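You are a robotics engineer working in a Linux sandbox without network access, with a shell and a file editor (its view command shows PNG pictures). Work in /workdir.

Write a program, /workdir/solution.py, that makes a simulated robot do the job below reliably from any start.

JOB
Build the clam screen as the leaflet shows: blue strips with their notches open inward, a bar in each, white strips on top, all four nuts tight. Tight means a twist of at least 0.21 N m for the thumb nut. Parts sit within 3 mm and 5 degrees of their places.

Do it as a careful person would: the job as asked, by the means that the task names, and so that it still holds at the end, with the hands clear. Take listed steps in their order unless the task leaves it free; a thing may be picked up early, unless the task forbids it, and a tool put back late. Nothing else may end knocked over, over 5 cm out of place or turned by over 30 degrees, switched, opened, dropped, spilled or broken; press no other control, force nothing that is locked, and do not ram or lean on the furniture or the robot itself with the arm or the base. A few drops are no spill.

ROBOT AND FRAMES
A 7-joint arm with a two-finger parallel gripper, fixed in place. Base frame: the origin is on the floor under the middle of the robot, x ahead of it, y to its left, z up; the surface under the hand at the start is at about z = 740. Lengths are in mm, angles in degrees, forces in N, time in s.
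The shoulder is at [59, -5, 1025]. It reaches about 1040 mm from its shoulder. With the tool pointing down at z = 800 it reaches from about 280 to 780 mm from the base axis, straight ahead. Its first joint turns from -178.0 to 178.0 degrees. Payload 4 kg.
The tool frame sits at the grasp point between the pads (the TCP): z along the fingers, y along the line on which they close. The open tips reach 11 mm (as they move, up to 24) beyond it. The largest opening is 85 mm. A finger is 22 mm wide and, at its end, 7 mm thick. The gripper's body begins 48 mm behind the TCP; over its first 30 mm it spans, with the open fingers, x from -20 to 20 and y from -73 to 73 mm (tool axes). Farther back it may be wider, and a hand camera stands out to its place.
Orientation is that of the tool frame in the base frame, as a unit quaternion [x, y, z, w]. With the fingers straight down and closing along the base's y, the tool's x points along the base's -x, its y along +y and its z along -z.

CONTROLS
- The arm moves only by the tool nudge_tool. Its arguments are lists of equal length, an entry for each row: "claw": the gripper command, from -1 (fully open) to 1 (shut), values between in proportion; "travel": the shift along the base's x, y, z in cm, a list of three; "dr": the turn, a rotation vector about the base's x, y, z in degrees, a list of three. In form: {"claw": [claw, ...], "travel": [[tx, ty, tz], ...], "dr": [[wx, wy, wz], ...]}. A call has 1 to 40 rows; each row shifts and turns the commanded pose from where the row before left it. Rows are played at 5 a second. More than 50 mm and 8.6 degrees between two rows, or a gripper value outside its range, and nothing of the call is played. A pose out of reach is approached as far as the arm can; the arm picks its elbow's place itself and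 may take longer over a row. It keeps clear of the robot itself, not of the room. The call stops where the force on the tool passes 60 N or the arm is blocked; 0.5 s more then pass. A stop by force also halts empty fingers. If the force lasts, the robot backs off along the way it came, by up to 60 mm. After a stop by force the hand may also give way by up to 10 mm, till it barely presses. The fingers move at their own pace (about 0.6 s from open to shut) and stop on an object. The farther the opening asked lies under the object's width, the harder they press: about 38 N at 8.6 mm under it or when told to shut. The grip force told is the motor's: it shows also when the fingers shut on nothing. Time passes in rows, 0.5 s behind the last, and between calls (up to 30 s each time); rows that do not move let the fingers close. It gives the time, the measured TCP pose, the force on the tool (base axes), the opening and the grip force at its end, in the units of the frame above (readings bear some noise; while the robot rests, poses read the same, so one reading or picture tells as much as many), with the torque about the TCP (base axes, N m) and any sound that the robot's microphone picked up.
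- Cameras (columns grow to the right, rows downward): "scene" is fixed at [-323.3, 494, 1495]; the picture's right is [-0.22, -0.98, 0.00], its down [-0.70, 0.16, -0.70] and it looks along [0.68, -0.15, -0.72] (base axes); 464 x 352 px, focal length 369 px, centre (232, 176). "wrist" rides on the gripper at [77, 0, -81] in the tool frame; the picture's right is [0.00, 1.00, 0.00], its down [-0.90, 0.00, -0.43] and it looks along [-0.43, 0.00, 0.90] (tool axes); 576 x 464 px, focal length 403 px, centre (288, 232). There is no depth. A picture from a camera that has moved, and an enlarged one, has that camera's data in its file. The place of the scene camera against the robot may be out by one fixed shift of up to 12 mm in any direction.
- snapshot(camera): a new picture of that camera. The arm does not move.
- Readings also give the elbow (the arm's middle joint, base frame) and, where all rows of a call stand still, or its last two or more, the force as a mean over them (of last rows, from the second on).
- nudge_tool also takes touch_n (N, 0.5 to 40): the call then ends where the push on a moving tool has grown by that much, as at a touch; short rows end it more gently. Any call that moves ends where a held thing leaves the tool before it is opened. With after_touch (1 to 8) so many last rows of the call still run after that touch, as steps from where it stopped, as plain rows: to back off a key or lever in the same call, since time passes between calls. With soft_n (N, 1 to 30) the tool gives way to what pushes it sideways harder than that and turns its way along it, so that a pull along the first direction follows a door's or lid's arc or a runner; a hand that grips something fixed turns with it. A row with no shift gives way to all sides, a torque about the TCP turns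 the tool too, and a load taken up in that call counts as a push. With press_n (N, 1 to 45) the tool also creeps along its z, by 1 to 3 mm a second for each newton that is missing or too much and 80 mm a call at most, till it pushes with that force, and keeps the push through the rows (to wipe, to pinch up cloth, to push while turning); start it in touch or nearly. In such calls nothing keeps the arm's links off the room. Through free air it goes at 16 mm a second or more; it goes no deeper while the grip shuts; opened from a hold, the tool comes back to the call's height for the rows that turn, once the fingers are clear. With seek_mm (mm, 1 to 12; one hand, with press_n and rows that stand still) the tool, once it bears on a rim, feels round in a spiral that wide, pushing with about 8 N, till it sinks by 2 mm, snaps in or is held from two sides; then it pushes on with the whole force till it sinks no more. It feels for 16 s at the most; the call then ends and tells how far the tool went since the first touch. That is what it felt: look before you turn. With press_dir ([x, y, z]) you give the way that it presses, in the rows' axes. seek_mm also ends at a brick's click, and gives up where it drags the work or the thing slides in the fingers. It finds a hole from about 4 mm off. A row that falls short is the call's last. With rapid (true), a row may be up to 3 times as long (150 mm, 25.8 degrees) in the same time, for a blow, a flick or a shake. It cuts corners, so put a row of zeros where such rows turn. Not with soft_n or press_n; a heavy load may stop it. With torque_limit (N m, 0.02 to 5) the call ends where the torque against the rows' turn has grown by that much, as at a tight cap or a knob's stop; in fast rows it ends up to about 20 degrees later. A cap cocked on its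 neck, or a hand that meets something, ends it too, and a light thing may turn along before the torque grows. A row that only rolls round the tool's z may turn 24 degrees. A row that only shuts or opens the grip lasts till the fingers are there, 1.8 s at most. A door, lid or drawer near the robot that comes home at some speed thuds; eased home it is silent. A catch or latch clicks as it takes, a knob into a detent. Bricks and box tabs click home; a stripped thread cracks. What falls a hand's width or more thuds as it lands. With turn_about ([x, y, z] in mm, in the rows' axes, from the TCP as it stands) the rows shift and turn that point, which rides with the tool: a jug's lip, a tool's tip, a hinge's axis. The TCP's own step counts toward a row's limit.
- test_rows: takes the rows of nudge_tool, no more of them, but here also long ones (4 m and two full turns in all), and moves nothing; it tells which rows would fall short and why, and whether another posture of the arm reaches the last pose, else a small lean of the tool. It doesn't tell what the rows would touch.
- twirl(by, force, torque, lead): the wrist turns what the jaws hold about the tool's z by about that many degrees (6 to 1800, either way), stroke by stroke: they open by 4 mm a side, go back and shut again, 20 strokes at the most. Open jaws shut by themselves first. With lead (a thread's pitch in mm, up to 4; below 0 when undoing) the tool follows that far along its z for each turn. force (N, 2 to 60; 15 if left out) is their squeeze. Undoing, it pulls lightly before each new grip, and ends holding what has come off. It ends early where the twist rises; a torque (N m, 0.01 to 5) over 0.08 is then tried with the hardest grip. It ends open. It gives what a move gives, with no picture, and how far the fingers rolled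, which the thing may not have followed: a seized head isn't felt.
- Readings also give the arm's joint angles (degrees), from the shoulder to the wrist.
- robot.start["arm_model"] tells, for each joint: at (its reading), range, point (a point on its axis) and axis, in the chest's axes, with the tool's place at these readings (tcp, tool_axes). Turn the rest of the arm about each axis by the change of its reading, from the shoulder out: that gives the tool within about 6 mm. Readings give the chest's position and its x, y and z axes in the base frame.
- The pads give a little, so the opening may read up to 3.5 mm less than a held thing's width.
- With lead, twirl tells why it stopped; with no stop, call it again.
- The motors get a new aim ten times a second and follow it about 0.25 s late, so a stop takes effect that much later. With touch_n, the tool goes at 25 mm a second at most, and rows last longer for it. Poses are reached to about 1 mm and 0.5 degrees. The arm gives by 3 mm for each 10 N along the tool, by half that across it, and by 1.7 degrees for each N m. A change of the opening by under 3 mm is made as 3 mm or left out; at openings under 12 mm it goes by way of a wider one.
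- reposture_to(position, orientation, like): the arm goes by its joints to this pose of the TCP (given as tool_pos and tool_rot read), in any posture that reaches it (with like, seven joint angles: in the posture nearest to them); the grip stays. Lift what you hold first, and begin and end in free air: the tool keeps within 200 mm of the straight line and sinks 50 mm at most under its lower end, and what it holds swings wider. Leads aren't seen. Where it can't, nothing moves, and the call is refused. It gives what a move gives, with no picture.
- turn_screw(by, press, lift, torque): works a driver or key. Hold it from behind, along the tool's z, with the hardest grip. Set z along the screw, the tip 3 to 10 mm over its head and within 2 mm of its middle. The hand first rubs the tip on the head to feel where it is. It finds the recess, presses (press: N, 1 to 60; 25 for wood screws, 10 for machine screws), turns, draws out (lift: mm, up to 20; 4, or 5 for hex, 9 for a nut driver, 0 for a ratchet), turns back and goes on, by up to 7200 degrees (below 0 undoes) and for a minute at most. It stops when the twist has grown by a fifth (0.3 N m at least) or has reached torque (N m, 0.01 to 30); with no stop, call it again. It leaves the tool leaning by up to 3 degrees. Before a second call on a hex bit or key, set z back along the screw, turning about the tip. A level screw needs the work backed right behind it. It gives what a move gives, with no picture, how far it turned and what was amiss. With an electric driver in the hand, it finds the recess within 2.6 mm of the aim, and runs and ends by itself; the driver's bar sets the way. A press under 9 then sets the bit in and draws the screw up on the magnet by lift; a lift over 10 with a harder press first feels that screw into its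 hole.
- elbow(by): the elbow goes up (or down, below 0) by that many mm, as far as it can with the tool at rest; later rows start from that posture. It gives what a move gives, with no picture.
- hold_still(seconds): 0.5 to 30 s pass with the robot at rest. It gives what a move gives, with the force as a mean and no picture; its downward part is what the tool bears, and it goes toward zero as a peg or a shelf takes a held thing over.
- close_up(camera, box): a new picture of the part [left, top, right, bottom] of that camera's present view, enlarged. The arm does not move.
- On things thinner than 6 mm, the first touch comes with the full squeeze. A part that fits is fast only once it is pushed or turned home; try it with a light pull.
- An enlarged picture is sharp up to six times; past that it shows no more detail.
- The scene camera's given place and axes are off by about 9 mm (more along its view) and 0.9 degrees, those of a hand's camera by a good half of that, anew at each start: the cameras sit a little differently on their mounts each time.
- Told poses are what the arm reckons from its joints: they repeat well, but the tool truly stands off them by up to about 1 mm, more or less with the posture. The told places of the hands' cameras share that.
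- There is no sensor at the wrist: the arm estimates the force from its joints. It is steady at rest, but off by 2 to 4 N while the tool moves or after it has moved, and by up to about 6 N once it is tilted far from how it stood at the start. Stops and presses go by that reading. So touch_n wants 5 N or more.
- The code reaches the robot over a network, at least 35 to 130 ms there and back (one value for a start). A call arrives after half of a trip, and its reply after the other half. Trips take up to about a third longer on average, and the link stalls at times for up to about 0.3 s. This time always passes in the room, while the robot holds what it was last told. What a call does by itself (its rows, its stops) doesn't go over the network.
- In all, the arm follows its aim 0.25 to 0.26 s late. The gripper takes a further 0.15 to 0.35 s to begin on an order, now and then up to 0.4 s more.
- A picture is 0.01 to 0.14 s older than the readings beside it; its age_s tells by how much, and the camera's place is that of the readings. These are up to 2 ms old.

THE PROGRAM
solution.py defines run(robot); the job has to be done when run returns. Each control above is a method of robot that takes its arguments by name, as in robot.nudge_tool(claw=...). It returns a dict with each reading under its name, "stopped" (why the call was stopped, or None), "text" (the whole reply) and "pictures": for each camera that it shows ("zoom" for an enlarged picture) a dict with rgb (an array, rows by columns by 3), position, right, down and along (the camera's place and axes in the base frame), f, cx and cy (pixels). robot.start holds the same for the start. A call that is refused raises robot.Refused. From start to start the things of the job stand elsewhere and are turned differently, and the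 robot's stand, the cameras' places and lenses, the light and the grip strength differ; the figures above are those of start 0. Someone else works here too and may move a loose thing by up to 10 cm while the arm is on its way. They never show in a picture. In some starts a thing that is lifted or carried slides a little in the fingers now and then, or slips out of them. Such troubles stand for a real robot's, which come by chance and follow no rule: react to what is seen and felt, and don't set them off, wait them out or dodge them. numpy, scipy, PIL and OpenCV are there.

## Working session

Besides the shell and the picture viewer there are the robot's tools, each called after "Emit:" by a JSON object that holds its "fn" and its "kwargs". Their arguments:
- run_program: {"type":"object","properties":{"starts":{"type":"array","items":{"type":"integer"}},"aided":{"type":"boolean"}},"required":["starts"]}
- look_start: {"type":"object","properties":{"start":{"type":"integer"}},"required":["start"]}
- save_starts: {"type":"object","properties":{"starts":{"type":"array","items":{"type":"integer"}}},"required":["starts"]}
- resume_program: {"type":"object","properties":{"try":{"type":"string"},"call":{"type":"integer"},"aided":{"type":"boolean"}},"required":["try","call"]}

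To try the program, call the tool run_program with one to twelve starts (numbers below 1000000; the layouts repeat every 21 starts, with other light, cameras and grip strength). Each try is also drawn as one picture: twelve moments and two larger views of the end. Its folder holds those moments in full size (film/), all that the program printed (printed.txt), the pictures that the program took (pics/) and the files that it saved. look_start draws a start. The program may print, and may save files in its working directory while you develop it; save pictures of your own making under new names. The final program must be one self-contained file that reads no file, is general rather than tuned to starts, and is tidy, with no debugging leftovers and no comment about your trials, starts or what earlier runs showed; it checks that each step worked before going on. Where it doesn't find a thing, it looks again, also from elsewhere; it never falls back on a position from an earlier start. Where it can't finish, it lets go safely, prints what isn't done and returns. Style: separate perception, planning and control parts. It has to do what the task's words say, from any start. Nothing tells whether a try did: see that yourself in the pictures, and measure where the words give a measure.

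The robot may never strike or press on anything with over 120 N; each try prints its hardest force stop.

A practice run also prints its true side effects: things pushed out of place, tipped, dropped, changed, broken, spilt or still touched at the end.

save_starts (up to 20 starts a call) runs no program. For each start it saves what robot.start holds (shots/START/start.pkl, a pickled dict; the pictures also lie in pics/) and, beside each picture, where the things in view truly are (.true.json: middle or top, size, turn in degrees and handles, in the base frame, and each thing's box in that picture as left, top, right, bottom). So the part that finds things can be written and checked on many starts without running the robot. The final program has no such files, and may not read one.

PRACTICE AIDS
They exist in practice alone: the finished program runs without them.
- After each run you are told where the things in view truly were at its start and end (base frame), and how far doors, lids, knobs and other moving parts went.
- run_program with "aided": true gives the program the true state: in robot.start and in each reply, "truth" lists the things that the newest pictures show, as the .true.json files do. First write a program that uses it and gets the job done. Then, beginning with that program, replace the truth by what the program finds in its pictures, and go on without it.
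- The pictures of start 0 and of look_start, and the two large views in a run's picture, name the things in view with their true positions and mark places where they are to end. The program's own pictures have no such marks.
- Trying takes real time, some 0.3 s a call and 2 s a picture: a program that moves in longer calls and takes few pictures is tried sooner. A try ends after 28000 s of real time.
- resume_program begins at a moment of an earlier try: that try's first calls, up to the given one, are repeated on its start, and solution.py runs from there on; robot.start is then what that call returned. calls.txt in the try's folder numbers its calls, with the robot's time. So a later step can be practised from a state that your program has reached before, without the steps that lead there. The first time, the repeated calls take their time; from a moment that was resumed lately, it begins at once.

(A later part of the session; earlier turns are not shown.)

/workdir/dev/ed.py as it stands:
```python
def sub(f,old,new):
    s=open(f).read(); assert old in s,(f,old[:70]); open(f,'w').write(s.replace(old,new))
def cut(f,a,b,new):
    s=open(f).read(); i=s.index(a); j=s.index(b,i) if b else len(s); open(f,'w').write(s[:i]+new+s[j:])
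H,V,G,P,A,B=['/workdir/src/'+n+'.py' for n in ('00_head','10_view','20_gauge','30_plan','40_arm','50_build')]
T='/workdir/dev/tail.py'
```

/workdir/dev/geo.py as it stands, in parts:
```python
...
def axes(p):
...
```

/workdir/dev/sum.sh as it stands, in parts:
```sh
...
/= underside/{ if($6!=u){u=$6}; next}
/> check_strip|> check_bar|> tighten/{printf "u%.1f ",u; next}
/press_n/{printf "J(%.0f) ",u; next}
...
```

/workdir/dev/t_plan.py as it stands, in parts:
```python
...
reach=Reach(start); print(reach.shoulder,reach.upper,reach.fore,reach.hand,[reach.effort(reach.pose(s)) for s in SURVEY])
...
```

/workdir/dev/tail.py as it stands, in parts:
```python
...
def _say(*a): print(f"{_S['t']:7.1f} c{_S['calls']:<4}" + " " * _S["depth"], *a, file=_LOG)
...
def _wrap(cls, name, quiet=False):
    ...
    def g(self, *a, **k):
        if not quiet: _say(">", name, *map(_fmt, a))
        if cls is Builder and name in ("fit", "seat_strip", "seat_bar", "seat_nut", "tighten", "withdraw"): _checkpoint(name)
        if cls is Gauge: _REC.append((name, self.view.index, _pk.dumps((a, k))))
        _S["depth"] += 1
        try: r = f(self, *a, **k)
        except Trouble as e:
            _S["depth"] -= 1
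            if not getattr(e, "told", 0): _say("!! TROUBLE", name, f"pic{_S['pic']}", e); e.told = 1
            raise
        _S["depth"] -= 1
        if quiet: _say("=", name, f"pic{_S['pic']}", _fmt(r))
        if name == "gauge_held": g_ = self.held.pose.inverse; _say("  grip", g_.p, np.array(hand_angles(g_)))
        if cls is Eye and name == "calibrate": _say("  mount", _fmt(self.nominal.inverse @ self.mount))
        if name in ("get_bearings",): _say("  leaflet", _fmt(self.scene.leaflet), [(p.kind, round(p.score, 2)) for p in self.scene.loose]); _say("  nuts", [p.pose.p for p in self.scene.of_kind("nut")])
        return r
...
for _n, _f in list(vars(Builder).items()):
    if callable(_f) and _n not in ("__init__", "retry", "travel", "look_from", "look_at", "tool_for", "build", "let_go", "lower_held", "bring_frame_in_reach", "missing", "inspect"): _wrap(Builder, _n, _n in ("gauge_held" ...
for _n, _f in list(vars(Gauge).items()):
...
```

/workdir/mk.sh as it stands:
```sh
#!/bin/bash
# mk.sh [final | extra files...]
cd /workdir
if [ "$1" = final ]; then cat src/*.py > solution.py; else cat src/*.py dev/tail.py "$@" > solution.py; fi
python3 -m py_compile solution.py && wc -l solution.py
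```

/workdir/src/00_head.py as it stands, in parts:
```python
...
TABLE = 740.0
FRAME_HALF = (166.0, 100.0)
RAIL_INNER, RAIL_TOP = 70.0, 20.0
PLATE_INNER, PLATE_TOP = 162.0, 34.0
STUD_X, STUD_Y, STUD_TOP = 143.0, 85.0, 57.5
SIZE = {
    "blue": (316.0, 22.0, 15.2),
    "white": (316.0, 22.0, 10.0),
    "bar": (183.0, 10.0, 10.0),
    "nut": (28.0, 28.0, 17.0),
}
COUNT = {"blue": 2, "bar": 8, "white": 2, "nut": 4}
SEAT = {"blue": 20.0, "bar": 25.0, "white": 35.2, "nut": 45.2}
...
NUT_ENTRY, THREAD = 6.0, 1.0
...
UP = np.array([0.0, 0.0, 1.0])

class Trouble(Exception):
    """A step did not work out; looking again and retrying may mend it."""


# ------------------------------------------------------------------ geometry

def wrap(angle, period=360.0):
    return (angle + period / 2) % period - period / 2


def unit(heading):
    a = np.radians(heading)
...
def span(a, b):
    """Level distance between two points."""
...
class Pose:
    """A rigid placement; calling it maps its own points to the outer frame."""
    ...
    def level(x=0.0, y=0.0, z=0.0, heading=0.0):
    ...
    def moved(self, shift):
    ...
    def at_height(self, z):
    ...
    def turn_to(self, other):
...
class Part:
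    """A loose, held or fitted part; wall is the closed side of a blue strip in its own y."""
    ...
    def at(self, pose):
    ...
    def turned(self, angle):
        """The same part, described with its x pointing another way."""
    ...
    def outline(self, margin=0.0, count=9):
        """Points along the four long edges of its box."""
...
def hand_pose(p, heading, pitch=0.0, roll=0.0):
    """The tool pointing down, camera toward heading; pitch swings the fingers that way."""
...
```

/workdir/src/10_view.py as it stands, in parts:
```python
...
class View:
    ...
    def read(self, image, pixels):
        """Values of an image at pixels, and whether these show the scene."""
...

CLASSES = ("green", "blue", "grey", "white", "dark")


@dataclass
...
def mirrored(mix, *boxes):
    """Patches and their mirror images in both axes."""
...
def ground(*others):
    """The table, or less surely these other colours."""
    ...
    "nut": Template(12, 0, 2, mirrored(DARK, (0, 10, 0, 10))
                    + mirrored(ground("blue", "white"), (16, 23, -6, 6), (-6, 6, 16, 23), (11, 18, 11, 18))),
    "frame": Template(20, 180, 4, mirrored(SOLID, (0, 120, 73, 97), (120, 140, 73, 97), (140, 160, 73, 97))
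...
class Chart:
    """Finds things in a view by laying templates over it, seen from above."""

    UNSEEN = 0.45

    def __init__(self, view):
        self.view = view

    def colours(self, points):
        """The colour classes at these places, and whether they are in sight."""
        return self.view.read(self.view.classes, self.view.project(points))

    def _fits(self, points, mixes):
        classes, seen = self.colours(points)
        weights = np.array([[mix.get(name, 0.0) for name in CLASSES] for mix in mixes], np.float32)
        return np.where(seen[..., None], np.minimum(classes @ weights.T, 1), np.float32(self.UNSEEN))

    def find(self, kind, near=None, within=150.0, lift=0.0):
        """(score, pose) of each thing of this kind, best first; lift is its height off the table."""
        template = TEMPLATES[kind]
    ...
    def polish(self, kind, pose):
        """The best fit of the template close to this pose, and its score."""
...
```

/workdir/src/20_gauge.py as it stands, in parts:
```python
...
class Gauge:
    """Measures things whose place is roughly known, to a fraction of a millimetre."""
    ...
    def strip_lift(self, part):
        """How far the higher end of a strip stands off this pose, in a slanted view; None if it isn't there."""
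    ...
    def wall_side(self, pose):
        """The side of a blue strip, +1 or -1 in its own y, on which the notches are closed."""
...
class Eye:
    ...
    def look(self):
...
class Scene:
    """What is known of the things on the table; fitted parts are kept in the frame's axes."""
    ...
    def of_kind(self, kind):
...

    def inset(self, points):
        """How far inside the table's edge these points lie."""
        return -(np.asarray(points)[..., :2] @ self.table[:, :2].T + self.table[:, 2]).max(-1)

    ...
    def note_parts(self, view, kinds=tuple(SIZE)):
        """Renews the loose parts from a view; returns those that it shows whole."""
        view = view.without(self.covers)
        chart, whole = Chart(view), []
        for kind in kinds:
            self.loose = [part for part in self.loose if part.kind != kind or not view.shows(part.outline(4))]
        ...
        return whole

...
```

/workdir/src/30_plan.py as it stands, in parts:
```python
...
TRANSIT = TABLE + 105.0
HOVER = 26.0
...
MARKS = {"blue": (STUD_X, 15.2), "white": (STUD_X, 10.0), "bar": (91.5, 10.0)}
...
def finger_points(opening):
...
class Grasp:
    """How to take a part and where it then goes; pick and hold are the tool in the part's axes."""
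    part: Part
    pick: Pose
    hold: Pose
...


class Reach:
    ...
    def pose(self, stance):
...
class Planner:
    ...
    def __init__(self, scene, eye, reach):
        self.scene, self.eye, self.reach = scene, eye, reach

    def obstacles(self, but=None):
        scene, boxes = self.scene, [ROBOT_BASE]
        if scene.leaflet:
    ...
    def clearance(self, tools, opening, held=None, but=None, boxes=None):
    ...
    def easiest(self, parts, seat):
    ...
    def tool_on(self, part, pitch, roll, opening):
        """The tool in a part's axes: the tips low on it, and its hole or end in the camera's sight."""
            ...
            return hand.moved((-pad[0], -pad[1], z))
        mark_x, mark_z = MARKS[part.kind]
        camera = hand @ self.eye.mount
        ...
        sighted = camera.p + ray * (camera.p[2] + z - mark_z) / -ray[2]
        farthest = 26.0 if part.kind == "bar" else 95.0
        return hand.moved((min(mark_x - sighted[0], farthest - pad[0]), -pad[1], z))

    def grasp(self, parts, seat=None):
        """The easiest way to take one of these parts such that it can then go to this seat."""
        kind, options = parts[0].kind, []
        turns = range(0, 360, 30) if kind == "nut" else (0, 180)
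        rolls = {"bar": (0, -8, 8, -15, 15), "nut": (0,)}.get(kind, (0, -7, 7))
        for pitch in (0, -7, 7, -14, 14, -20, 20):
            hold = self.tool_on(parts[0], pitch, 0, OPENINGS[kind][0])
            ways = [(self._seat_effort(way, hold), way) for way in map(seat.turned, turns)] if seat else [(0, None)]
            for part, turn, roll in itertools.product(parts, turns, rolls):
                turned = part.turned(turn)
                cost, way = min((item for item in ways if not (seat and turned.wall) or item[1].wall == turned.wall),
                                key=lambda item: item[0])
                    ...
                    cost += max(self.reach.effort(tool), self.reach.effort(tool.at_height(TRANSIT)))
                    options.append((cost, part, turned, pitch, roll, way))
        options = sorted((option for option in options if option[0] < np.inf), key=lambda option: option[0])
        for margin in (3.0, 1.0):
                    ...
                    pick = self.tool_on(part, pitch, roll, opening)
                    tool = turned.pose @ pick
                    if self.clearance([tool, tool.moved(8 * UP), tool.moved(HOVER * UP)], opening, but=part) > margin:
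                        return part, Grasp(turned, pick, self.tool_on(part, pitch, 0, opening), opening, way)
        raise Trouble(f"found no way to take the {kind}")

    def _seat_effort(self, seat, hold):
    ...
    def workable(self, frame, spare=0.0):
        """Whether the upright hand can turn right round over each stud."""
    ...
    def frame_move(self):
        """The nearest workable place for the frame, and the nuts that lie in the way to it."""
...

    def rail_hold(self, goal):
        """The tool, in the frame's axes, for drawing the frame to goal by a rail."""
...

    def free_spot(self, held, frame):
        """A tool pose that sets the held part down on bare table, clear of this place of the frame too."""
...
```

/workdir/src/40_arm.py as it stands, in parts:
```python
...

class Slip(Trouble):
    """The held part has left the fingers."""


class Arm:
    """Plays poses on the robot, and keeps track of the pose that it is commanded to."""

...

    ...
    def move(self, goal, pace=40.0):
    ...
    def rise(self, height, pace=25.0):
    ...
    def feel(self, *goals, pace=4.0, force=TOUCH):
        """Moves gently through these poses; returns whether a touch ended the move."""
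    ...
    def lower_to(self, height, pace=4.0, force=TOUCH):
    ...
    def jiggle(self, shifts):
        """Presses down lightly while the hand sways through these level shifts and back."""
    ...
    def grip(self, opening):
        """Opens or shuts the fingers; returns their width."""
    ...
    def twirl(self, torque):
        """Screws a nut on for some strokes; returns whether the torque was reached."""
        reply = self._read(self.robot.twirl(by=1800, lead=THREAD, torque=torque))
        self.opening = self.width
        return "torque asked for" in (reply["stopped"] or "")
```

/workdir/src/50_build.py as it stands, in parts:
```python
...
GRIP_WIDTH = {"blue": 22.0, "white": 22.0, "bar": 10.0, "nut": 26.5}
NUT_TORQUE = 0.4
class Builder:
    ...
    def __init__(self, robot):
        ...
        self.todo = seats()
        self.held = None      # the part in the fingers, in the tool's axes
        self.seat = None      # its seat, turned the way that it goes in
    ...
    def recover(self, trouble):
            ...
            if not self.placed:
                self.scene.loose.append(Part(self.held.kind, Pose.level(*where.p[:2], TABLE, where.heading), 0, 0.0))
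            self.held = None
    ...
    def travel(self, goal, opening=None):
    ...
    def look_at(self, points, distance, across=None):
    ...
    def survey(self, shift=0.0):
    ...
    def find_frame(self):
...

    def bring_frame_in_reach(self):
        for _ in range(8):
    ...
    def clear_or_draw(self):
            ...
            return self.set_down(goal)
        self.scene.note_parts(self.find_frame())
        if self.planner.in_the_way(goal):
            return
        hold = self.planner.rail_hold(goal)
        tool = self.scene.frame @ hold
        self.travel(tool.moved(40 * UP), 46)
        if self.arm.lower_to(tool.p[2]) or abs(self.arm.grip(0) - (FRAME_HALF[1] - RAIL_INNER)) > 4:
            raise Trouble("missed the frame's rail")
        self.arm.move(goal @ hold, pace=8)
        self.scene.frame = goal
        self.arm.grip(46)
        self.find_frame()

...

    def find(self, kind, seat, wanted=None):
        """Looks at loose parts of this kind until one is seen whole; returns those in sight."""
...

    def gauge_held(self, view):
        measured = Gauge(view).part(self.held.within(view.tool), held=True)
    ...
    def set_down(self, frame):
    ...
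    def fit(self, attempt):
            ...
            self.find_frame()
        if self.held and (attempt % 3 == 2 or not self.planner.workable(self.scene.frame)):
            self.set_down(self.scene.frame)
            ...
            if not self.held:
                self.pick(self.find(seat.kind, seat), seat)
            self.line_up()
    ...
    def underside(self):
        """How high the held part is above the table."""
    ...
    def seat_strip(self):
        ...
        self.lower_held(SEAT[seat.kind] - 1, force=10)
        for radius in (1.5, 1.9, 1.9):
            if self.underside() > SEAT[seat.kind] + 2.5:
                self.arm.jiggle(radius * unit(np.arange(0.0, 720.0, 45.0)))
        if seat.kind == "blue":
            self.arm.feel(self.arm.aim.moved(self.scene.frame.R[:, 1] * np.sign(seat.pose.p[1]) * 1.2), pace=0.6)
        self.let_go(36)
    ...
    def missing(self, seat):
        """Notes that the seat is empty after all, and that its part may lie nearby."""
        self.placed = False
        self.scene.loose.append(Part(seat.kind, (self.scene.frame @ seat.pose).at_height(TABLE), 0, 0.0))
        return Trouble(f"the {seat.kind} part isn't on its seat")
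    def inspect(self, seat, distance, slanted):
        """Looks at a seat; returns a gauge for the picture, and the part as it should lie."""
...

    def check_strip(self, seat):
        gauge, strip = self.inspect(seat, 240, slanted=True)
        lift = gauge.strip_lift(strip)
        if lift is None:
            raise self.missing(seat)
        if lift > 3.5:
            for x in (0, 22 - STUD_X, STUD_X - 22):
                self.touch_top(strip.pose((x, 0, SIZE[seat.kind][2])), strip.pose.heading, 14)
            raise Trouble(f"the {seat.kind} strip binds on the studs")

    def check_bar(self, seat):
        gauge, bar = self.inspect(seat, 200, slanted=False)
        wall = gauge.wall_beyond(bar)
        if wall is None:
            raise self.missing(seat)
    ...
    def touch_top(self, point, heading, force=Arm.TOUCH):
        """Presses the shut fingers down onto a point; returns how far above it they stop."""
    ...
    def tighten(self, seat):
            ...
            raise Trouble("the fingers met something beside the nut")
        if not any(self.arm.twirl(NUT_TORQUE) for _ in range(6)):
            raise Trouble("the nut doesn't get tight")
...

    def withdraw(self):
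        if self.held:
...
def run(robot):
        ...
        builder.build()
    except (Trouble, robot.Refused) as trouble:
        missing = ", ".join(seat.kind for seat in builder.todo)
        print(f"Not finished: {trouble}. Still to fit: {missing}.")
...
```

```bash
cd /workdir; dev/sum.sh 017
```

```text
== 017_start22
S u20.1 L0.43 J(27) J(27) J(26) u26.4 L18.83 top-1.70 top1.40 top1.60 
   188.9 c80 !! TROUBLE check_strip pic27 the blue strip binds on the studs
u26.4 L0.85 u25.4 W4.26 u25.3 W4.01 u25.4 W4.07 u25.8 W3.57 u25.8 W3.50 u24.8 W4.13 u24.3 W3.79 u26.8 W3.96 J(41) u35.4 L0.63 J(39) J(40) J(40) u39.7 L1.49 u53.7 t930? t900? t336! top1.30 u51.8 t900? t900? t373! top1.60 u50.9 t940? t720? t502! top1.70 u51.5 t870? t900? t412! top1.60 
== 017_start23
S J(28) J(27) J(27) u26.9 L18.95 top10.50 top0.90 top0.90 
   157.9 c66 !! TROUBLE check_strip pic22 the blue strip binds on the studs
u26.9 L2.43 u20.1 L1.10 u25.7 W3.90 u25.6 W3.76 
   259.8 c127 !! TROUBLE pick pic39 the part slipped out of the fingers
u24.8 W4.35 u24.8 W3.50 u26.2 W3.96 u25.9 W4.06 u26.1 W4.01 u25.6 W3.66 J(40) u34.4 L2.30 u37.2 L6.50 top0.50 top0.90 top0.80 
   503.3 c261 !! TROUBLE check_strip pic74 the white strip binds on the studs
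u37.2 L2.07 u51.5 t930? t900? t312! top0.70 J(58) u51.3 t920? t890? t395! top0.90 u51.3 t950? t900? t321! top0.80 S S S S S S S S S S 
   1589.0 c578 !! TROUBLE find pic198 can't find a loose nut
S S S S S S S S S S 
   2053.9 c821 !! TROUBLE find pic309 can't find a loose nut
S S S S S S S S S S 
   2531.0 c1064 !! TROUBLE find pic420 can't find a loose nut
S S S S S S S S S S 
   3006.8 c1307 !! TROUBLE find pic531 can't find a loose nut
S S S S S S S S S S 
   3486.4 c1550 !! TROUBLE find pic642 can't find a loose nut
S S S S S S S S S S 
   3953.2 c1793 !! TROUBLE find pic753 can't find a loose nut
S S S S S S S S S S 
   4379.7 c2036 !! TROUBLE find pic864 can't find a loose nut
S S S S S S S S S S 
   4791.2 c2279 !! TROUBLE find pic975 can't find a loose nut
S S S S S S S S S S 
   5201.3 c2522 !! TROUBLE find pic1086 can't find a loose nut

== 017_start27
S DRAW SETDOWN DRAW SETDOWN DRAW SETDOWN DRAW SETDOWN DRAW J(28) J(27) J(27) u26.9 L18.49 top-2.40 top0.80 top0.90 
   265.1 c112 !! TROUBLE check_strip pic32 the blue strip binds on the studs
u26.9 L0.87 u19.1 L0.72 u25.5 W4.03 u25.6 W3.13 u24.9 W4.17 u25.3 W4.01 u25.3 W3.77 u24.8 W4.34 u25.5 W4.32 u26.1 W3.81 
   520.8 c259 !! TROUBLE part pic73 the white strip's hole is not in sight

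   539.7 c265 !! TROUBLE part pic76 the white strip's hole is not in sight

   558.9 c271 !! TROUBLE part pic79 the white strip's hole is not in sight

   578.1 c277 !! TROUBLE part pic82 the white strip's hole is not in sight

   597.4 c283 !! TROUBLE part pic85 the white strip's hole is not in sight

   616.4 c289 !! TROUBLE part pic88 the white strip's hole is not in sight

   635.6 c295 !! TROUBLE part pic91 the white strip's hole is not in sight

   654.5 c301 !! TROUBLE part pic94 the white strip's hole is not in sight

   673.4 c307 !! TROUBLE part pic97 the white strip's hole is not in sight

== 017_start34
S J(28) J(27) J(27) u27.0 L17.93 top-2.60 top0.60 top0.60 
   158.5 c66 !! TROUBLE check_strip pic22 the blue strip binds on the studs
u27.0 L2.58 u19.3 L0.77 u25.2 W3.23 u25.2 W3.39 u27.0 W3.22 u25.1 W3.82 u25.5 W3.86 u24.6 W3.49 u25.2 W3.39 u25.8 W3.51 u36.7 L1.38 
   438.2 c236 !! TROUBLE line_up pic68 the part slipped out of the fingers
u35.3 L1.09 u51.2 t940? t900? t336! top0.60 u51.2 t920? t900? t336! top0.60 u51.1 t950? t720? t516! top0.70 J(54) u48.0 t950? t900? t335! top0.60 
```

```bash
cd /workdir && grep -B8 -m1 'pic73 the white' runs/017_start27/log.txt | sed -e 's/  */ /g' | cut -c1-200; grep -A1 'leaflet' runs/017_start23/log.txt | cut -c1-400; cat > /tmp/t.py <<'E'
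exec(open('/workdir/dev/lib.py').read())
ims=[]
R=Run('017_start27')
for k in (72,73):
    v=R.view(k); im=overlay(v)
    for n,_,(a,kw) in R.calls(k):
        if n=='part': outline(v,a[0].kind,a[0].pose,im,(255,0,0))
    ims.append(im)
R=Run('017_start23')
for k in (1,2,10,11):
    v=R.view(k); v.eye.mount=R.view(30).eye.mount; im=overlay(v); outline(v,'nut',Pose((94,337,740)),im,(255,0,0)); ims.append(im)
    print(k,Chart(v).polish('nut',Pose((94,337,740)))[0])
s=Scene(); s.__dict__.update(R.state(40)['scene']); print(s.inset(np.array([94,337,740.])))
sheet(ims,3)
E
python3 /tmp/t.py
```

```text
 508.2 c255 = wall_beyond pic71 3.81
 508.2 c255 > fit 0
 508.2 c255 > find white white[ 0. 85. 35.2 0. 0. 0. ]w0
 508.2 c255 = grasp pic71 [white[874.34 231.16 740. 44.63 0. 0. ]w0,pick[71.27 0. 24.43][ -0. -20. 0.] o40]
 513.1 c256 . nudge 21 [778.8, 254.7, 1000.4] F [-2.1, 0.9, 0.9] w 85.2 q [32, 56, 26, 32, -7, 74, -36] 
 513.1 c257 > pick [white[874.56 231.17 740. 44.5 0. 0. ]w0] white[ 0. 85. 35.2 0. 0. 0. ]w0
 513.1 c257 = grasp pic72 [white[874.56 231.17 740. 44.5 0. 0. ]w0,pick[71.27 0. 24.43][ -0. -20. 0.] o40]
 520.8 c258 . nudge 33 [823.9, 181.1, 791.2] F [-1.9, -0.3, 0.9] w 40.5 q [19, 72, 38, 38, -53, 65, -126] 
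 520.8 c259 !! TROUBLE part pic73 the white strip's hole is not in sight
   64.2 c37     leaflet [510.83 514.09 740.    51.     0.     0.  ] [('bar', 0.94), ('bar', 0.93), ('bar', 0.92), ('bar', 0.95), ('bar', 0.94), ('bar', 0.94), ('bar', 0.94), ('blue', 0.99), ('blue', 0.99), ('white', 0.96), ('white', 0.95), ('bar', 0.89), ('nut', 0.97), ('nut', 0.97), ('nut', 0.97)]
   64.2 c37     nuts [array([281.55, 185.  , 740.  ]), array([347.05, 237.  , 740.  ]), array([235.55, 263.5 , 740.  ])]
1 0.5436295577887177
2 0.48939477896189304
10 0.49004087792260276
11 0.48855672679582807
5.913485317504183
```

View /tmp/a.png

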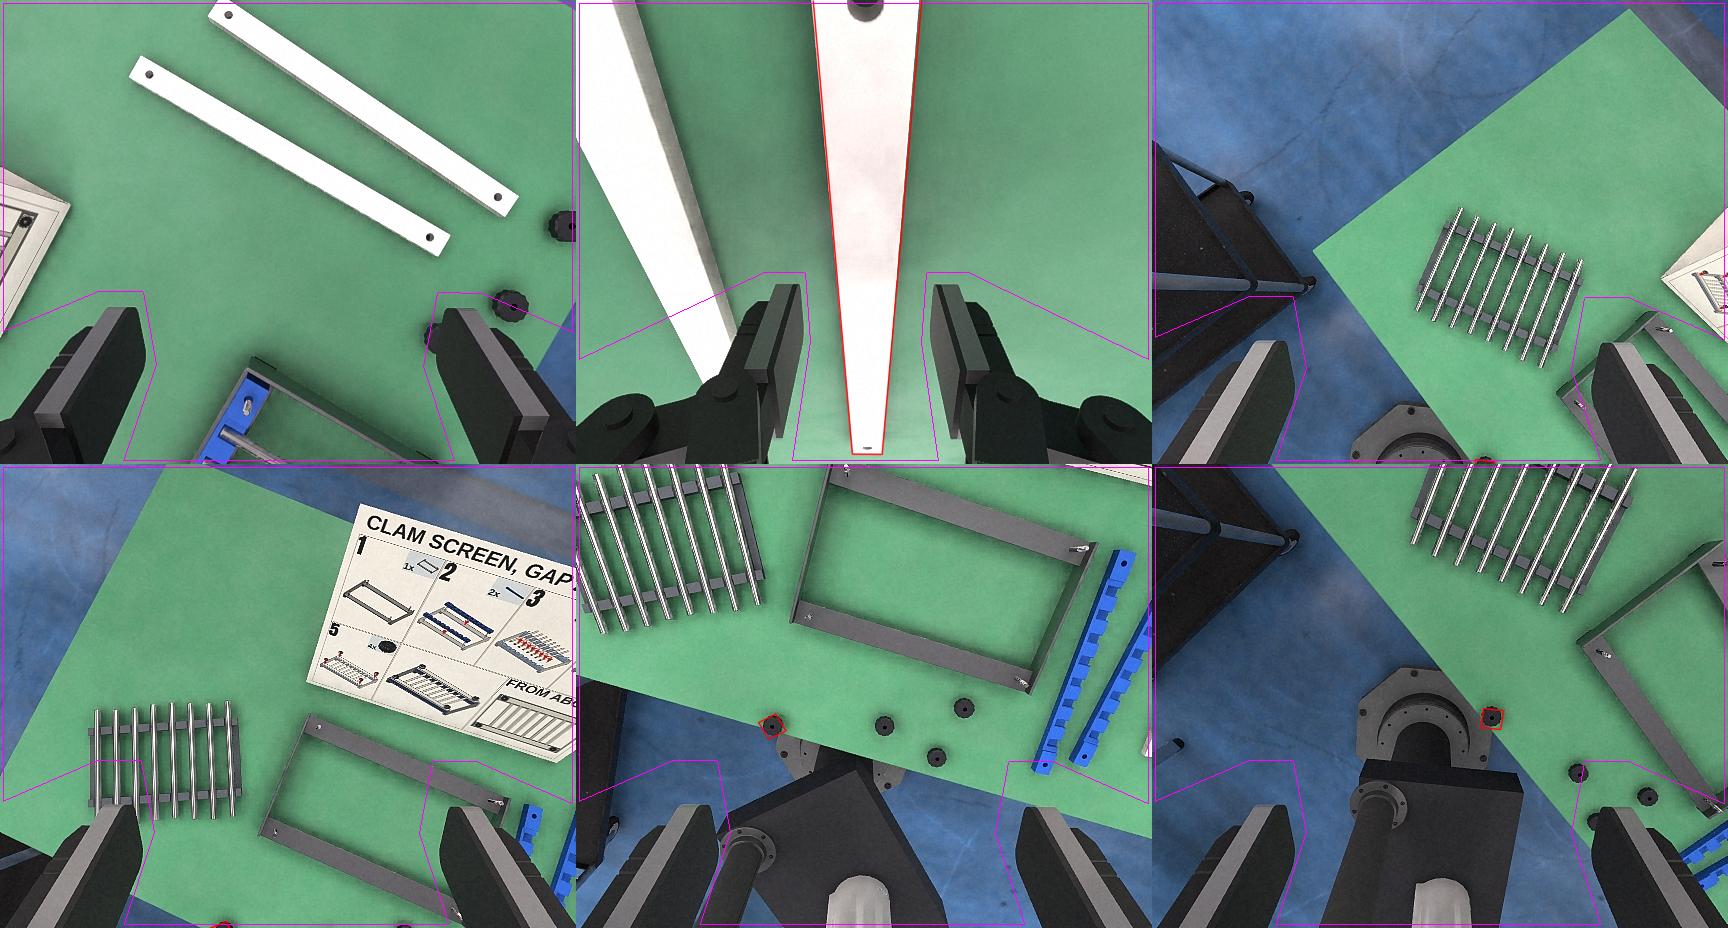

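```bash
cd /workdir && for r in 017_start34 017_start23; do grep -B6 -A14 -m1 'TROUBLE.*slipped' runs/$r/log.txt | grep -v '>' | sed -e 's/  */ /g' -e 's/ 0\. 0\. *\]/]/g' | cut -c1-170; echo; done; grep -h 'grip \[' runs/017_start{22,23,34,27}/log.txt | sed -e 's/  */ /g' -e 's/.*grip//' | tr '\n' ';' | cut -c1-3000
```

```text
 432.2 c232 = part pic68 [ 532.71 -471.69 739.91 -177.09 -0. 0. ]
 433.9 c233 . nudge 5 {'touch_n': 8.0} [462.4, -475.9, 765.0] F [0.9, -0.1, 0.2] w 40.3 q [-31, 64, 45, 66, -44, 66, -102] 
 435.2 c234 . nudge 1 [462.4, -475.9, 764.9] F [0.6, 0.2, 0.5] w 22.0 q [-31, 64, 45, 66, -44, 66, -102] 
 436.8 c235 . nudge 5 [462.4, -474.9, 788.8] F [0.2, -0.3, -0.1] w 22.0 q [-30, 62, 46, 65, -43, 69, -102] 
 438.2 c236 . nudge 40 [424.2, -429.9, 845.6] F [-0.2, -0.2, 0.6] w 0.0 q [-25, 52, 49, 79, -41, 67, -98] stopped in row 4: the held thing left the tool; the commanded po
 438.2 c236 !! TROUBLE line_up pic68 the part slipped out of the fingers
 444.1 c237 . nudge 27 [518.5, 50.5, 1065.6] F [1.0, 0.8, 0.6] w 85.3 q [14, 17, 10, 83, -3, 75, 0] 
 444.1 c238 = frame pic69 [522.83 55.46 740. 90.27]
 444.1 c238 = grasp pic69 [white[ 494.75 -426. 740. -176.79]w0,pick[70.51 0. 24.77][-0. -0. 0.] o40]
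 447.9 c239 . nudge 14 [475.5, -372.3, 955.1] F [0.6, 0.9, -0.5] w 85.3 q [-15, 33, 36, 86, -12, 54, -26] 
 449.7 c240 . repos 0 {'position': [475.70460323245754, -372.1332891625561, 954.2120324741605], 'like': [-36.51000542372899, 30.096477780269105, 0.0, 85.56121889654555, -
 449.7 c241 = grasp pic70 [white[ 528.84 -467.22 740. 3.13]w0,pick[70.51 0. 24.77][-0. -0. 0.] o40]
 454.2 c242 . nudge 18 [457.6, -471.0, 790.3] F [0.3, 0.6, 1.4] w 40.3 q [-36, 58, 30, 67, -28, 62, -110] 
 454.2 c243 = part pic71 [ 528.1 -467.2 740.02 -176.86 -0. 0. ]

 252.3 c122 = grasp pic38 [bar[135.77 594.9 745. 73.38]w0,pick[13.56 0. 21.97][-0. -0. 0.] o20]
 255.6 c123 . nudge 11 [139.8, 607.3, 794.0] F [0.6, -0.5, -0.8] w 20.5 q [78, 56, -10, 66, 9, 59, -15] 
 255.6 c124 = part pic39 [135.69 593.52 745. 73.47]
 257.3 c125 . nudge 5 {'touch_n': 8.0} [140.2, 606.5, 766.8] F [-0.3, -1.5, -0.3] w 20.5 q [78, 58, -10, 67, 10, 56, -15] 
 258.3 c126 . nudge 1 [140.0, 606.3, 767.1] F [0.1, -1.5, 0.6] w 9.9 q [78, 57, -10, 68, 10, 56, -15] 
 259.8 c127 . nudge 5 [139.9, 606.6, 791.8] F [0.4, -1.2, -1.9] w 0.0 q [78, 56, -10, 67, 10, 58, -15] stopped in row 5: the held thing left the tool; the commanded pose 
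 259.8 c127 !! TROUBLE pick pic39 the part slipped out of the fingers
 261.2 c128 . nudge 1 [139.9, 606.5, 791.7] F [0.4, -1.2, -1.9] w 12.0 q [78, 56, -10, 67, 10, 58, -15] 
 264.7 c129 . nudge 15 [384.7, 406.6, 1149.7] F [-0.2, -1.1, 0.3] w 85.1 q [48, 26, -7, 54, 3, 95, 0] 
 264.7 c130 = frame pic40 [381. 408.58 740. 136.32]
 264.7 c130 = grasp pic40 [bar[136.1 593.66 740. 73.42]w0,pick[13.63 0. 23.7 ][-0. -0. 0.] o24]
 267.8 c131 . nudge 10 [119.7, 532.2, 1016.5] F [0.7, -2.4, -0.4] w 85.1 q [74, 23, -16, 86, 12, 58, -20] 
 267.8 c132 = grasp pic41 [bar[136.88 596.15 745. 73.62]w0,pick[13.56 0. 21.97][-0. -0. 0.] o24]
 270.9 c133 . nudge 9 [141.0, 608.5, 792.7] F [0.2, -1.3, -1.9] w 23.9 q [76, 56, -13, 66, 13, 59, -17] 
 270.9 c134 = part pic42 [137.66 594.89 745. 73.46 0. -0. ]

 [71.21 -0.14 25.4 ] [0.03 0.13 0.05]; [71.19 -0.12 25.3 ] [0.02 0.2 0.1 ]; [70.2 -0.22 26.34] [ 0.08 7.05 -0.01]; [70.29 -0.22 26.64] [0.08 6.7 0.03]; [18.41 -0.1 24.7 ] [ 0.51 -0. 0. ]; [18.36 0.08 21.1 ] [ 0.25 -0. 0. ]; [19.37 -0.07 21.2 ] [ 0.45 -0. 0. ]; [18.43 0.04 20.9 ] [ 0.21 -0. 0. ]; [18.93 -0.03 22. ] [ 0.35 -0. 0. ]; [18.26 -0.01 22.22] [ 0.39 -0. 0. ]; [18.3 0.09 22.42] [ 0.26 -0. 0. ]; [19.08 -0.05 23.21] [ 0.16 -7. -0. ]; [70.96 -0.13 24.64] [-0.27 0.26 0. ]; [71. -0.11 24.83] [-0.27 0.24 0.01]; [72.29 -0.14 26.63] [ -0.18 -13.49 0.01]; [72.28 -0.15 26.61] [ -0.19 -13.49 0.03]; [ 0.06 -0.14 26.8 ] [-0. -0. -0.]; [-0.38 -0.09 27.3 ] [-0. -0. -0.]; [ 0.3 -0.11 27.4 ] [ 0. -0. -0.]; [ 0.07 -0.18 27.4 ] [ 0. -0. -0.]; [64.77 0.69 25.43] [-0.15 -0.48 -0.03]; [64.77 0.69 25.59] [-0.2 -0.6 -0.03]; [65.19 0.67 25.61] [-0.26 -0.87 0.02]; [65.16 0.66 25.53] [-0.25 -0.85 0.02]; [12.36 0.66 24.2 ] [ 0.03 -0. 0. ]; [12.14 0.87 21.6 ] [-0.13 -0. 0. ]; [12.84 1.02 21.8 ] [-0.27 -0. -0. ];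 [12.82 0.88 22.2 ] [-0.07 -0. 0. ]; [12.75 0.91 21.8 ] [-0.22 -0. -0. ]; [12.59 0.78 21.5 ] [-0.13 -0. 0. ]; [12.41 0.13 21.9 ] [ 0.45 -0. 0. ]; [13. 1.11 23.8 ] [-0.42 0. -0. ]; [65.69 0.67 24.98] [-0.23 -0.67 -0.03]; [65.64 0.67 24.97] [-0.26 -0.66 -0.04]; [65.38 0.71 25.27] [-0.17 -0.27 -0.03]; [65.39 0.7 25.31] [-0.21 -0.26 -0.03]; [ 1.97 0.7 26.3 ] [ 0. -7. -0.]; [ 2.31 0.77 27. ] [ 0. -7. -0.]; [ 1.46 0.76 26.6 ] [ 0. -7. -0.]; [70.62 0.16 26.29] [-0.29 -0.41 -0.07]; [70.64 0.19 26.24] [-0.3 -0.52 -0.1 ]; [70.45 0.19 25.56] [-0.11 -0.51 -0.09]; [70.44 0.18 25.55] [-0.14 -0.44 -0.13]; [17.92 0.52 23.9 ] [-0.42 -0. -0. ]; [18.64 0.37 21.8 ] [ 0.1 -0. -0. ]; [18.2 0.48 21.7 ] [-0. -0. -0.]; [17.9 0.56 21.9 ] [-0.11 -0. 0. ]; [17.91 0.49 22. ] [ 0.03 -0. 0. ]; [18.06 0.51 22.5 ] [ 0.06 -0. 0. ]; [17.85 0.47 21.4 ] [ 0.11 -0. 0. ]; [16.42 0.59 24.5 ] [-0.53 7. -0. ]; [71.95 0.21 25.37] [-0.03 -0.57 -0.04]; [72. 0.25 25.47] [-0.08 -0.7 -0.09]; [72.36 0.11 24.67] [-0.28 -4.76 -0.06]; [72.49 0.15 24.96] [-0.35 -5.1 -0.08]; [ 0.56 0.17 27.5 ] [ 0. -0. -0.]; [ 2.11 0.15 26.1 ] [-0. -7. -0.]; [ 2. 0.23 26.5 ] [-0. -7. -0.]; [ 3.93 0.42 26.2 ] [-0. -7. -0.]; [72.01 0.2 26.65] [-0.28 -0.07 -0.07]; [71.97 0.21 26.6 ] [-0.28 -0.1 -0.13]; [70.37 0.16 27.13] [ 0.2 -14.21 0.06]; [70.4 0.16 27.15] [ 0.2 -14.22 0.14]; [19.38 0.49 21.1 ] [0.08 0. 0. ]; [20.54 0.58 23.9 ] [-0.06 0. -0. ]; [19.8 0.75 22.3 ] [-0.2 -0. 0. ]; [19.02 0.82 22. ] [-0.3 -0. -0. ]; [19.27 0.69 22.2 ] [-0.2 -0. -0. ]; [19.75 0.59 22.6 ] [-0.1 -0. 0. ]; [20. 0.71 21.4 ] [-0.2 -0. -0. ]; [19.1 0.53 24.7 ] [-0.49 7. 0. ];
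```

```bash
cd /workdir && grep -il 'crack\|thud\|sound\|click' runs/01[3-7]*/log.txt; grep -ih -o '.\{30\}\(crack\|thud\|sound\|click\).\{40\}' runs/01[3-7]*/log.txt | head -5; python3 - <<'E'
import re,glob,numpy as np
for f in sorted(glob.glob('/workdir/runs/01[3-7]*/log.txt')):
    prev=None; out=[]
    for l in open(f):
        if '> find ' in l: prev=None
        m=re.search(r'= grasp pic(\d+) \[(\w+)\[\s*([-\d.]+)\s+([-\d.]+)',l)
        if m:
            p=np.array([float(m[3]),float(m[4])])
            if prev is not None and np.linalg.norm(p-prev)>8: out.append((m[1],m[2],prev.round().tolist(),p.round().tolist()))
            prev=p
    print(f.split('/')[-2],out)
E
```

```text
013_start0 []
013_start15 [('26', 'blue', [624.0, 154.0], [679.0, 193.0])]
013_start19 []
013_start7 []
014_start0 []
015_start0 []
016_start0 [('31', 'bar', [286.0, 586.0], [508.0, 291.0])]
016_start7 [('42', 'bar', [539.0, 443.0], [452.0, 104.0])]
017_start22 []
017_start23 []
017_start27 []
017_start34 [('70', 'white', [495.0, -426.0], [529.0, -467.0]), ('79', 'nut', [327.0, 191.0], [389.0, 184.0])]
```

```bash
cd /workdir && cat > /tmp/e.py <<'E'
exec(open('/workdir/dev/ed.py').read())
sub(H,'''class Trouble(Exception):
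    """A step did not work out; looking again and retrying may mend it."""
''','''class Trouble(Exception):
    """A step did not work out; looking again and retrying may mend it."""


class Slip(Trouble):
    """The held part has left the fingers."""


class DeadEnd(Exception):
    """There is no point in trying again."""
''')
cut(A,'class Slip(Trouble):','class Arm:','')
# nuts at the table's edge
sub(V,'''CLASSES = ("green", "blue", "grey", "white", "dark")
''','''CLASSES = ("green", "blue", "grey", "white", "dark")
LAYERS = CLASSES + ("verge",)
''')
sub(V,'''+ mirrored(ground("blue", "white"), (16, 23, -6, 6), (-6, 6, 16, 23), (11, 18, 11, 18))),''',
'''+ mirrored(ground("blue", "white", "verge"), (16, 23, -6, 6), (-6, 6, 16, 23), (11, 18, 11, 18))),''')
sub(V,'''    """Finds things in a view by laying templates over it, seen from above."""

    UNSEEN = 0.45

    def __init__(self, view):
        self.view = view
''','''    """Finds things in a view by laying templates over it, seen from above.

    Given inset (how far inside the table's edge places lie), the verge just beyond the edge counts as
    background whatever its colour.
    """

    UNSEEN = 0.45

    def __init__(self, view, inset=None):
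        self.view, self.inset = view, inset
''')
sub(V,'''        weights = np.array([[mix.get(name, 0.0) for name in CLASSES] for mix in mixes], np.float32)
        return np.where(seen[..., None], np.minimum(classes @ weights.T, 1), np.float32(self.UNSEEN))
''','''        weights = np.array([[mix.get(name, 0.0) for name in LAYERS] for mix in mixes], np.float32)
        fits = classes @ weights[:, :-1].T
        if self.inset and weights[:, -1].any():
            fits = np.maximum(fits, (np.abs(self.inset(points) + 14) < 14)[..., None] * weights[:, -1])
        return np.where(seen[..., None], np.minimum(fits, 1), np.float32(self.UNSEEN))
''')
sub(G,'chart, whole = Chart(view), []','chart, whole = Chart(view, self.inset), []')
# sight pose, failure memory
sub(P,'''    """How to take a part and where it then goes; pick and hold are the tool in the part's axes."""
    part: Part
''','''    """How to take a part and where it then goes; sight, pick and hold are the tool in the part's axes."""
    part: Part
    sight: Pose
''')
sub(P,'''        self.scene, self.eye, self.reach = scene, eye, reach

    def obstacles''','''        self.scene, self.eye, self.reach = scene, eye, reach
        self.failed_picks = []

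    def obstacles''')
cut(P,'        mark_x, mark_z = MARKS[part.kind]','    def grasp(self','''        farthest = 26.0 if part.kind == "bar" else 95.0
        x = min(self.sighting(part, hand.at_height(z)).p[0], farthest - pad[0])
        return hand.moved((x, -pad[1], z))

    def sighting(self, part, tool):
        """The tool shifted along a part until the part's hole or end is well inside the picture."""
        if part.kind not in MARKS:
            return tool
        mark_x, mark_z = MARKS[part.kind]
        camera = tool @ self.eye.mount
        ray = camera.R @ (0, -0.42, 1)
        return tool.moved((mark_x - camera.p[0] - ray[0] * (camera.p[2] - mark_z) / -ray[2], 0, 0))

''')
sub(P,'''                    options.append((cost, part, turned, pitch, roll, way))
''','''                    cost += 4 * (1 - part.score) + self._doubt(tool)
                    options.append((cost, part, turned, pitch, roll, way))
''')
sub(P,'''                    tool = turned.pose @ pick
                    if self.clearance([tool, tool.moved(8 * UP), tool.moved(HOVER * UP)], opening, but=part) > margin:
                        return part, Grasp(turned, pick, self.tool_on(part, pitch, 0, opening), opening, way)
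        raise Trouble(f"found no way to take the {kind}")
''','''                    sight = self.sighting(part, pick.moved(HOVER * UP))
                    tools = [turned.pose @ tool for tool in (pick, pick.moved(8 * UP), pick.moved(HOVER * UP), sight)]
                    if self.clearance(tools, opening, but=part) > margin:
                        return part, Grasp(turned, sight, pick, self.tool_on(part, pitch, 0, opening), opening, way)
        raise Trouble(f"found no way to take the {kind}")

    def _doubt(self, tool):
        """Extra cost of a pick for each that failed at the same place, more so if it was turned the same."""
        return sum(1 + (np.linalg.norm(tool.turn_to(failed)) < 5)
                   for failed in self.failed_picks if span(tool.p, failed.p) < 18)
''')
# builder
cut(B,'    def find(self, kind','    def gauge_held','''    def look_for(self, part):
        """Looks at the place of a loose part; returns the parts of its kind that are seen whole there."""
        view = self.look_at(part.outline(12), 300)
        self.scene.forget(part)
        seen = [other for other in self.scene.note_parts(view) if other.kind == part.kind]
        if part.kind == "blue":
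            for other in seen:
                other.wall = Gauge(view).wall_side(other.pose)
        return seen

    def find(self, seat):
        """Parts for this seat, freshly seen; if none is where it was, the table is searched."""
        for shift in (None, 5, 14, 9):
            for view in self.survey(shift) if shift else ():
                self.scene.note_parts(view)
            for _ in range(COUNT[seat.kind] + 2):
                known = self.scene.of_kind(seat.kind)
                if known and (seen := self.look_for(self.planner.easiest(known, seat))):
                    return seen
        raise DeadEnd(f"can't find a loose {seat.kind} part")

    def pick(self, parts, seat):
        """Takes the easiest of these parts, in a way that suits the seat."""
        source, grasp = self.planner.grasp(parts, seat)
        try:
            self.held = self.close_on(grasp)
        except Trouble:
            self.planner.failed_picks.append(grasp.part.pose @ grasp.pick)
            raise
        self.seat = grasp.seat
        self.scene.forget(source)
        self.arm.rise(24, pace=8)

    def close_on(self, grasp):
        """Measures the part from close by and shuts the fingers on it; returns it in the tool's axes."""
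        part, arm = grasp.part, self.arm
        self.travel(part.pose @ grasp.sight, grasp.opening)
        for _ in range(3):
            measured = Gauge(self.eye.look()).part(part, held=False)
            part = part.at(Pose.level(*measured.p[:2], part.pose.p[2], measured.heading))
            sight = part.pose @ grasp.sight
            if span(sight.p, arm.aim.p) < 4 and abs(arm.aim.turn_to(sight)[2]) < 2:
                break
            arm.move(sight)
        tool = part.pose @ grasp.pick
        arm.feel(tool.moved((HOVER - 4) * UP), tool, pace=6)
        rest = arm.pose.p[2] - tool.p[2]
        if rest > 3 and grasp.pick(finger_points(grasp.opening))[:, 2].min() + rest > 3.5:
            raise Trouble(f"the fingers met something beside the {part.kind} part")
        if rest > 2:
            arm.move(arm.aim.at_height(arm.pose.p[2]))
        if not -3.5 < arm.grip(0) - GRIP_WIDTH[part.kind] < 2.5:
            raise Trouble(f"missed the {part.kind} part")
        return part.at(grasp.hold.moved(rest * UP).inverse)

''')
sub(G,'''    def inset(self, points):''','''    def forget(self, part):
        self.loose = [other for other in self.loose if other is not part]

    def suspect(self, kind, pose):
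        """Notes that a part may have fallen to the table under this pose."""
        self.loose.append(Part(kind, Pose.level(*pose.p[:2], TABLE, pose.heading), score=0.6))

    def inset(self, points):''')
sub(B,'self.scene.loose.append(Part(self.held.kind, Pose.level(*where.p[:2], TABLE, where.heading), 0, 0.0))','self.scene.suspect(self.held.kind, where)')
sub(B,'self.scene.loose.append(Part(seat.kind, (self.scene.frame @ seat.pose).at_height(TABLE), 0, 0.0))','self.scene.suspect(seat.kind, self.scene.frame @ seat.pose)')
sub(B,'self.pick(self.find(seat.kind, seat), seat)','self.pick(self.find(seat), seat)')
cut(B,'    def bring_frame_in_reach','        self.scene.note_parts(self.find_frame())','''    def frame_in_reach(self):
        """Whether all work on the frame can be done where it is; once that is so, a slight shift doesn't count."""
        frame, site = self.scene.frame, self.site
        if site and span(frame.p, site.p) < 8 and abs(site.turn_to(frame)[2]) < 2:
            return True
        self.site = frame if self.planner.workable(frame) else None
        return self.site is not None

    def bring_frame_in_reach(self):
        for _ in range(10):
            if self.frame_in_reach():
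                return
            self.clear_or_draw()
        raise DeadEnd("can't bring the frame within reach")

    def clear_or_draw(self):
        """Takes one nut out of the frame's way or, if none is, draws the frame nearer."""
        goal, blocking = self.planner.frame_move()
        if blocking and not self.held:
            nuts = [nut for nut in self.look_for(blocking[0]) if span(nut.pose.p, blocking[0].pose.p) < 25]
            if not nuts:
                return
            self.pick(nuts, None)
        if self.held:
            self.set_down(goal)
            return
''')
sub(B,'''        hold = self.planner.rail_hold(goal)
        tool = self.scene.frame @ hold
        self.travel(tool.moved(40 * UP), 46)
        if self.arm.lower_to(tool.p[2]) or abs(self.arm.grip(0) - (FRAME_HALF[1] - RAIL_INNER)) > 4:
            raise Trouble("missed the frame's rail")
''','''        hold, width = self.planner.frame_hold(goal)
        tool = self.scene.frame @ hold
        self.travel(tool.moved(40 * UP), width + 16)
        if self.arm.lower_to(tool.p[2]) or abs(self.arm.grip(0) - width) > 4:
            raise Trouble("didn't get hold of the frame")
''')
sub(B,'''        self.arm.grip(46)
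''','''        self.arm.grip(width + 16)
''')
cut(P,'    def rail_hold','    def free_spot','''    def frame_hold(self, goal):
        """The tool, in the frame's axes, for drawing the frame to goal, and the width that it grips.

        A bare frame is taken by a rail, one with parts on it by an end plate.
        """
        if self.scene.fitted:
            width, middle = FRAME_HALF[0] - PLATE_INNER, (FRAME_HALF[0] + PLATE_INNER) / 2
            holds = [hand_pose((x, 0, 40), heading) for x in (-middle, middle) for heading in (90, 270)]
        else:
            width = FRAME_HALF[1] - RAIL_INNER
            holds = [hand_pose((x, y, 30), heading)
                     for x, y, heading in itertools.product((0, -40, 40, -80, 80), (-STUD_Y, STUD_Y), (0, 180))]
        frame, options = self.scene.frame, []
        for hold in holds:
            if self.clearance([frame @ hold], width + 16) > 3:
                effort = max(self.reach.effort((place @ hold).at_height(TRANSIT)) for place in (frame, goal))
                options.append((effort + abs(hold.p[0]) / 40, hold))
        cost, hold = min(options, key=lambda option: option[0], default=(np.inf, None))
        if np.isinf(cost):
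            raise Trouble("can't reach the frame")
        return hold, width

''')
sub(B,'''        self.held = None      # the part''','''        self.site = None      # where the frame was found to be within reach
        self.held = None      # the part''')
sub(B,'not self.planner.workable(self.scene.frame)):','not self.frame_in_reach()):')
sub(B,'''        for radius in (1.5, 1.9, 1.9):
            if self.underside() > SEAT[seat.kind] + 2.5:
                self.arm.jiggle(radius * unit(np.arange(0.0, 720.0, 45.0)))
        if seat.kind == "blue":
''','''        if seat.kind == "blue" and self.underside() < SEAT["blue"] + 3:
''')
cut(B,'    def check_strip','    def check_bar','''    def check_strip(self, seat):
        """Sees that the strip lies flat; one that hangs on a stud is pressed down, a little harder each time."""
        for force in (14, 20, 28):
            gauge, strip = self.inspect(seat, 240, slanted=True)
            lift = gauge.strip_lift(strip)
            if lift is None:
                raise self.missing(seat)
            if lift < 3.5:
                return
            for x in (22 - STUD_X, STUD_X - 22):
                self.touch_top(strip.pose((x, 0, SIZE[seat.kind][2])), strip.pose.heading, force)
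        raise Trouble(f"the {seat.kind} strip binds on the studs")

''')
cut(B,'        if not any(self.arm.twirl','    def withdraw','''        turned = 0.0
        for _ in range(6):
            turn, tight = self.arm.twirl(NUT_TORQUE)
            turned += turn
            if tight:
                break
        else:
            raise Trouble("the nut doesn't get tight")
        if turned / 360 * THREAD < seat.pose.p[2] - SEAT["nut"] - 1.5:
            top = np.r_[tool.p[:2], TABLE + SEAT["nut"] + SIZE["nut"][2]]
            if self.touch_top(top, self.arm.pose.heading) > 3.3:
                raise Trouble("the nut has stuck before reaching the strip")

''')
sub(A,'''returns whether the torque was reached."""''','''returns the turn and whether the torque was reached."""''')
sub(A,'return "torque asked for"','return abs(reply["fingers rolled"]), "torque asked for"')
sub(B,'''    except (Trouble, robot.Refused) as trouble:
        missing''','''    except (Trouble, DeadEnd, robot.Refused) as trouble:
        missing''')
sub(T,'"bring_frame_in_reach", "missing"','"bring_frame_in_reach", "frame_in_reach", "missing"')
sub(T,'''        _S["depth"] += 1
''','''        if name in ("check_strip", "check_bar", "tighten"): _say("  u", round(_S.get("u", 0), 1))
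        if name == "let_go" and self.held: _S["u"] = (self.arm.pose @ self.held.pose).p[2] - TABLE
        _S["depth"] += 1
''')
sub(T,'"build", "let_go", ','"build", ')
sub('/workdir/dev/sum.sh','/> check_strip|> check_bar|> tighten/{printf "u%.1f ",u; next}','/c[0-9]* u /{printf "u%s ",$4; next}')
sub('/workdir/dev/sum.sh','($0~/\\] [a-z]/?"?":"")','""')
E
python3 /tmp/e.py; ./mk.sh; cat dev/t_plan.py; cat > /tmp/t.py <<'E'
exec(open('/workdir/dev/lib.py').read())
R=Run('017_start23')
s=Scene(); s.__dict__.update(R.state(17)['scene']); s.loose=[]
for k in range(1,12):
    v=R.view(k); v.eye.mount=R.view(30).eye.mount; v.eye.nominal=R.view(30).eye.nominal; v.eye.offset=R.view(30).eye.offset
    t=time.time(); s.note_parts(v,('nut',)); print(k,[(p.pose.p[:2].round().tolist(),round(p.score,2)) for p in s.loose],round(time.time()-t,2))
E
python3 /tmp/t.py
```

```text
1752 solution.py
exec(open('/workdir/dev/lib.py').read())
LAY=pickle.load(open('dev/layouts.pkl','rb')); start=pickle.load(open('shots/0/start.pkl','rb'))
reach=Reach(start); print(reach.shoulder,reach.upper,reach.fore,reach.hand,[reach.effort(reach.pose(s)) for s in SURVEY])
for d in sorted(glob.glob('runs/009_start*')+glob.glob('runs/010_start*')):
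    n=int(d.split('start')[1])%21
    if n not in LAY or (len(sys.argv)>1 and str(n) not in sys.argv[1:]): continue
    l=LAY[n]; L=pickle.load(open(d+'/survey.pkl','rb')); eye=FakeEye(); V=[View(x['pic'],eye,None,85) for x in L[1:]]
    sc=Scene(); sc._note_table(V); sc.leaflet=max((f for v in V for f in Chart(v).find('leaflet')),key=lambda f:f[0])[1]
    for k,c,y in l['things']:
        if k=='frame': sc.frame=Pose.level(*c[:2],740,y)
        else: sc.loose.append(Part(k,Pose.level(*c[:2],745 if k=='bar' else 740,y),1 if k=='blue' else 0))
    pl=Planner(sc,eye,reach); t=time.process_time(); out=[]
    if not pl.workable(sc.frame):
        goal,bl=pl.frame_move(); out.append(f'drag {span(goal.p,sc.frame.p):.0f} {wrap(goal.heading-sc.frame.heading):.0f} nuts {len(bl)} t{time.process_time()-t:.1f}')
        for b in bl:
            p,g=pl.grasp([b]); sc.loose.remove(b); held=g.part.at(g.hold.inverse); tool=pl.free_spot(held,goal); sc.loose.append(held.within(tool)); out.append(str(sc.loose[-1].pose.p[:2].round()))
        pl.rail_hold(goal); sc.frame=goal
    for seat in seats():
        try:
            p,g=pl.grasp(sc.of_kind(seat.kind),seat); pl.viewpoint(p.outline(10),300,0)
            sc.loose.remove(p); a=g.part.pose@g.pick; b=sc.frame@beside(g.seat)@g.hold; held=g.part.at(g.hold.inverse)
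            R=pl.route(a,wrap(a.heading-reach.azimuth(a.p)),b,22,held); c=pl.clearance([r for r in R if r.p[2]>TRANSIT-1],22,held)
            pl.viewpoint(seat.within(sc.frame).outline(10),260,b.heading,(sc.frame@seat.pose).R[:,1])
            _,pi,ro=hand_angles(g.pick); out.append(f'{seat.kind[0]}{pi+0.01:.0f}'+(f'/{ro:.0f}' if abs(ro)>1 else '')+(f'o{g.opening}' if g.opening!=OPENINGS[seat.kind][0] else '')+(f'c{c:.0f}' if c<10 else '')+('!' if any(np.isinf(reach.effort(r)) for r in R) else ''))
        except (Trouble,IndexError) as e: out.append(f'[{seat.kind}: {str(e)[:14]}]')
        sc.fitted.append(seat)
    print(n,' '.join(out),f't{time.process_time()-t:.0f}',flush=True)
1 [] 0.2
2 [] 0.09
3 [([349.0, 234.0], 0.96)] 0.08
4 [([349.0, 234.0], 0.96)] 0.06
5 [([349.0, 234.0], 0.96)] 0.06
6 [([349.0, 234.0], 0.96)] 0.07
7 [([349.0, 234.0], 0.96)] 0.06
8 [([349.0, 234.0], 0.96)] 0.08
9 [([234.0, 262.0], 0.97), ([345.0, 235.0], 0.97), ([280.0, 183.0], 0.96)] 0.07
10 [([282.0, 185.0], 0.97), ([347.0, 237.0], 0.97), ([236.0, 263.0], 0.97), ([95.0, 336.0], 0.77)] 0.1
11 [([282.0, 185.0], 0.97), ([347.0, 237.0], 0.97), ([236.0, 263.0], 0.97), ([95.0, 339.0], 0.78)] 0.07
```

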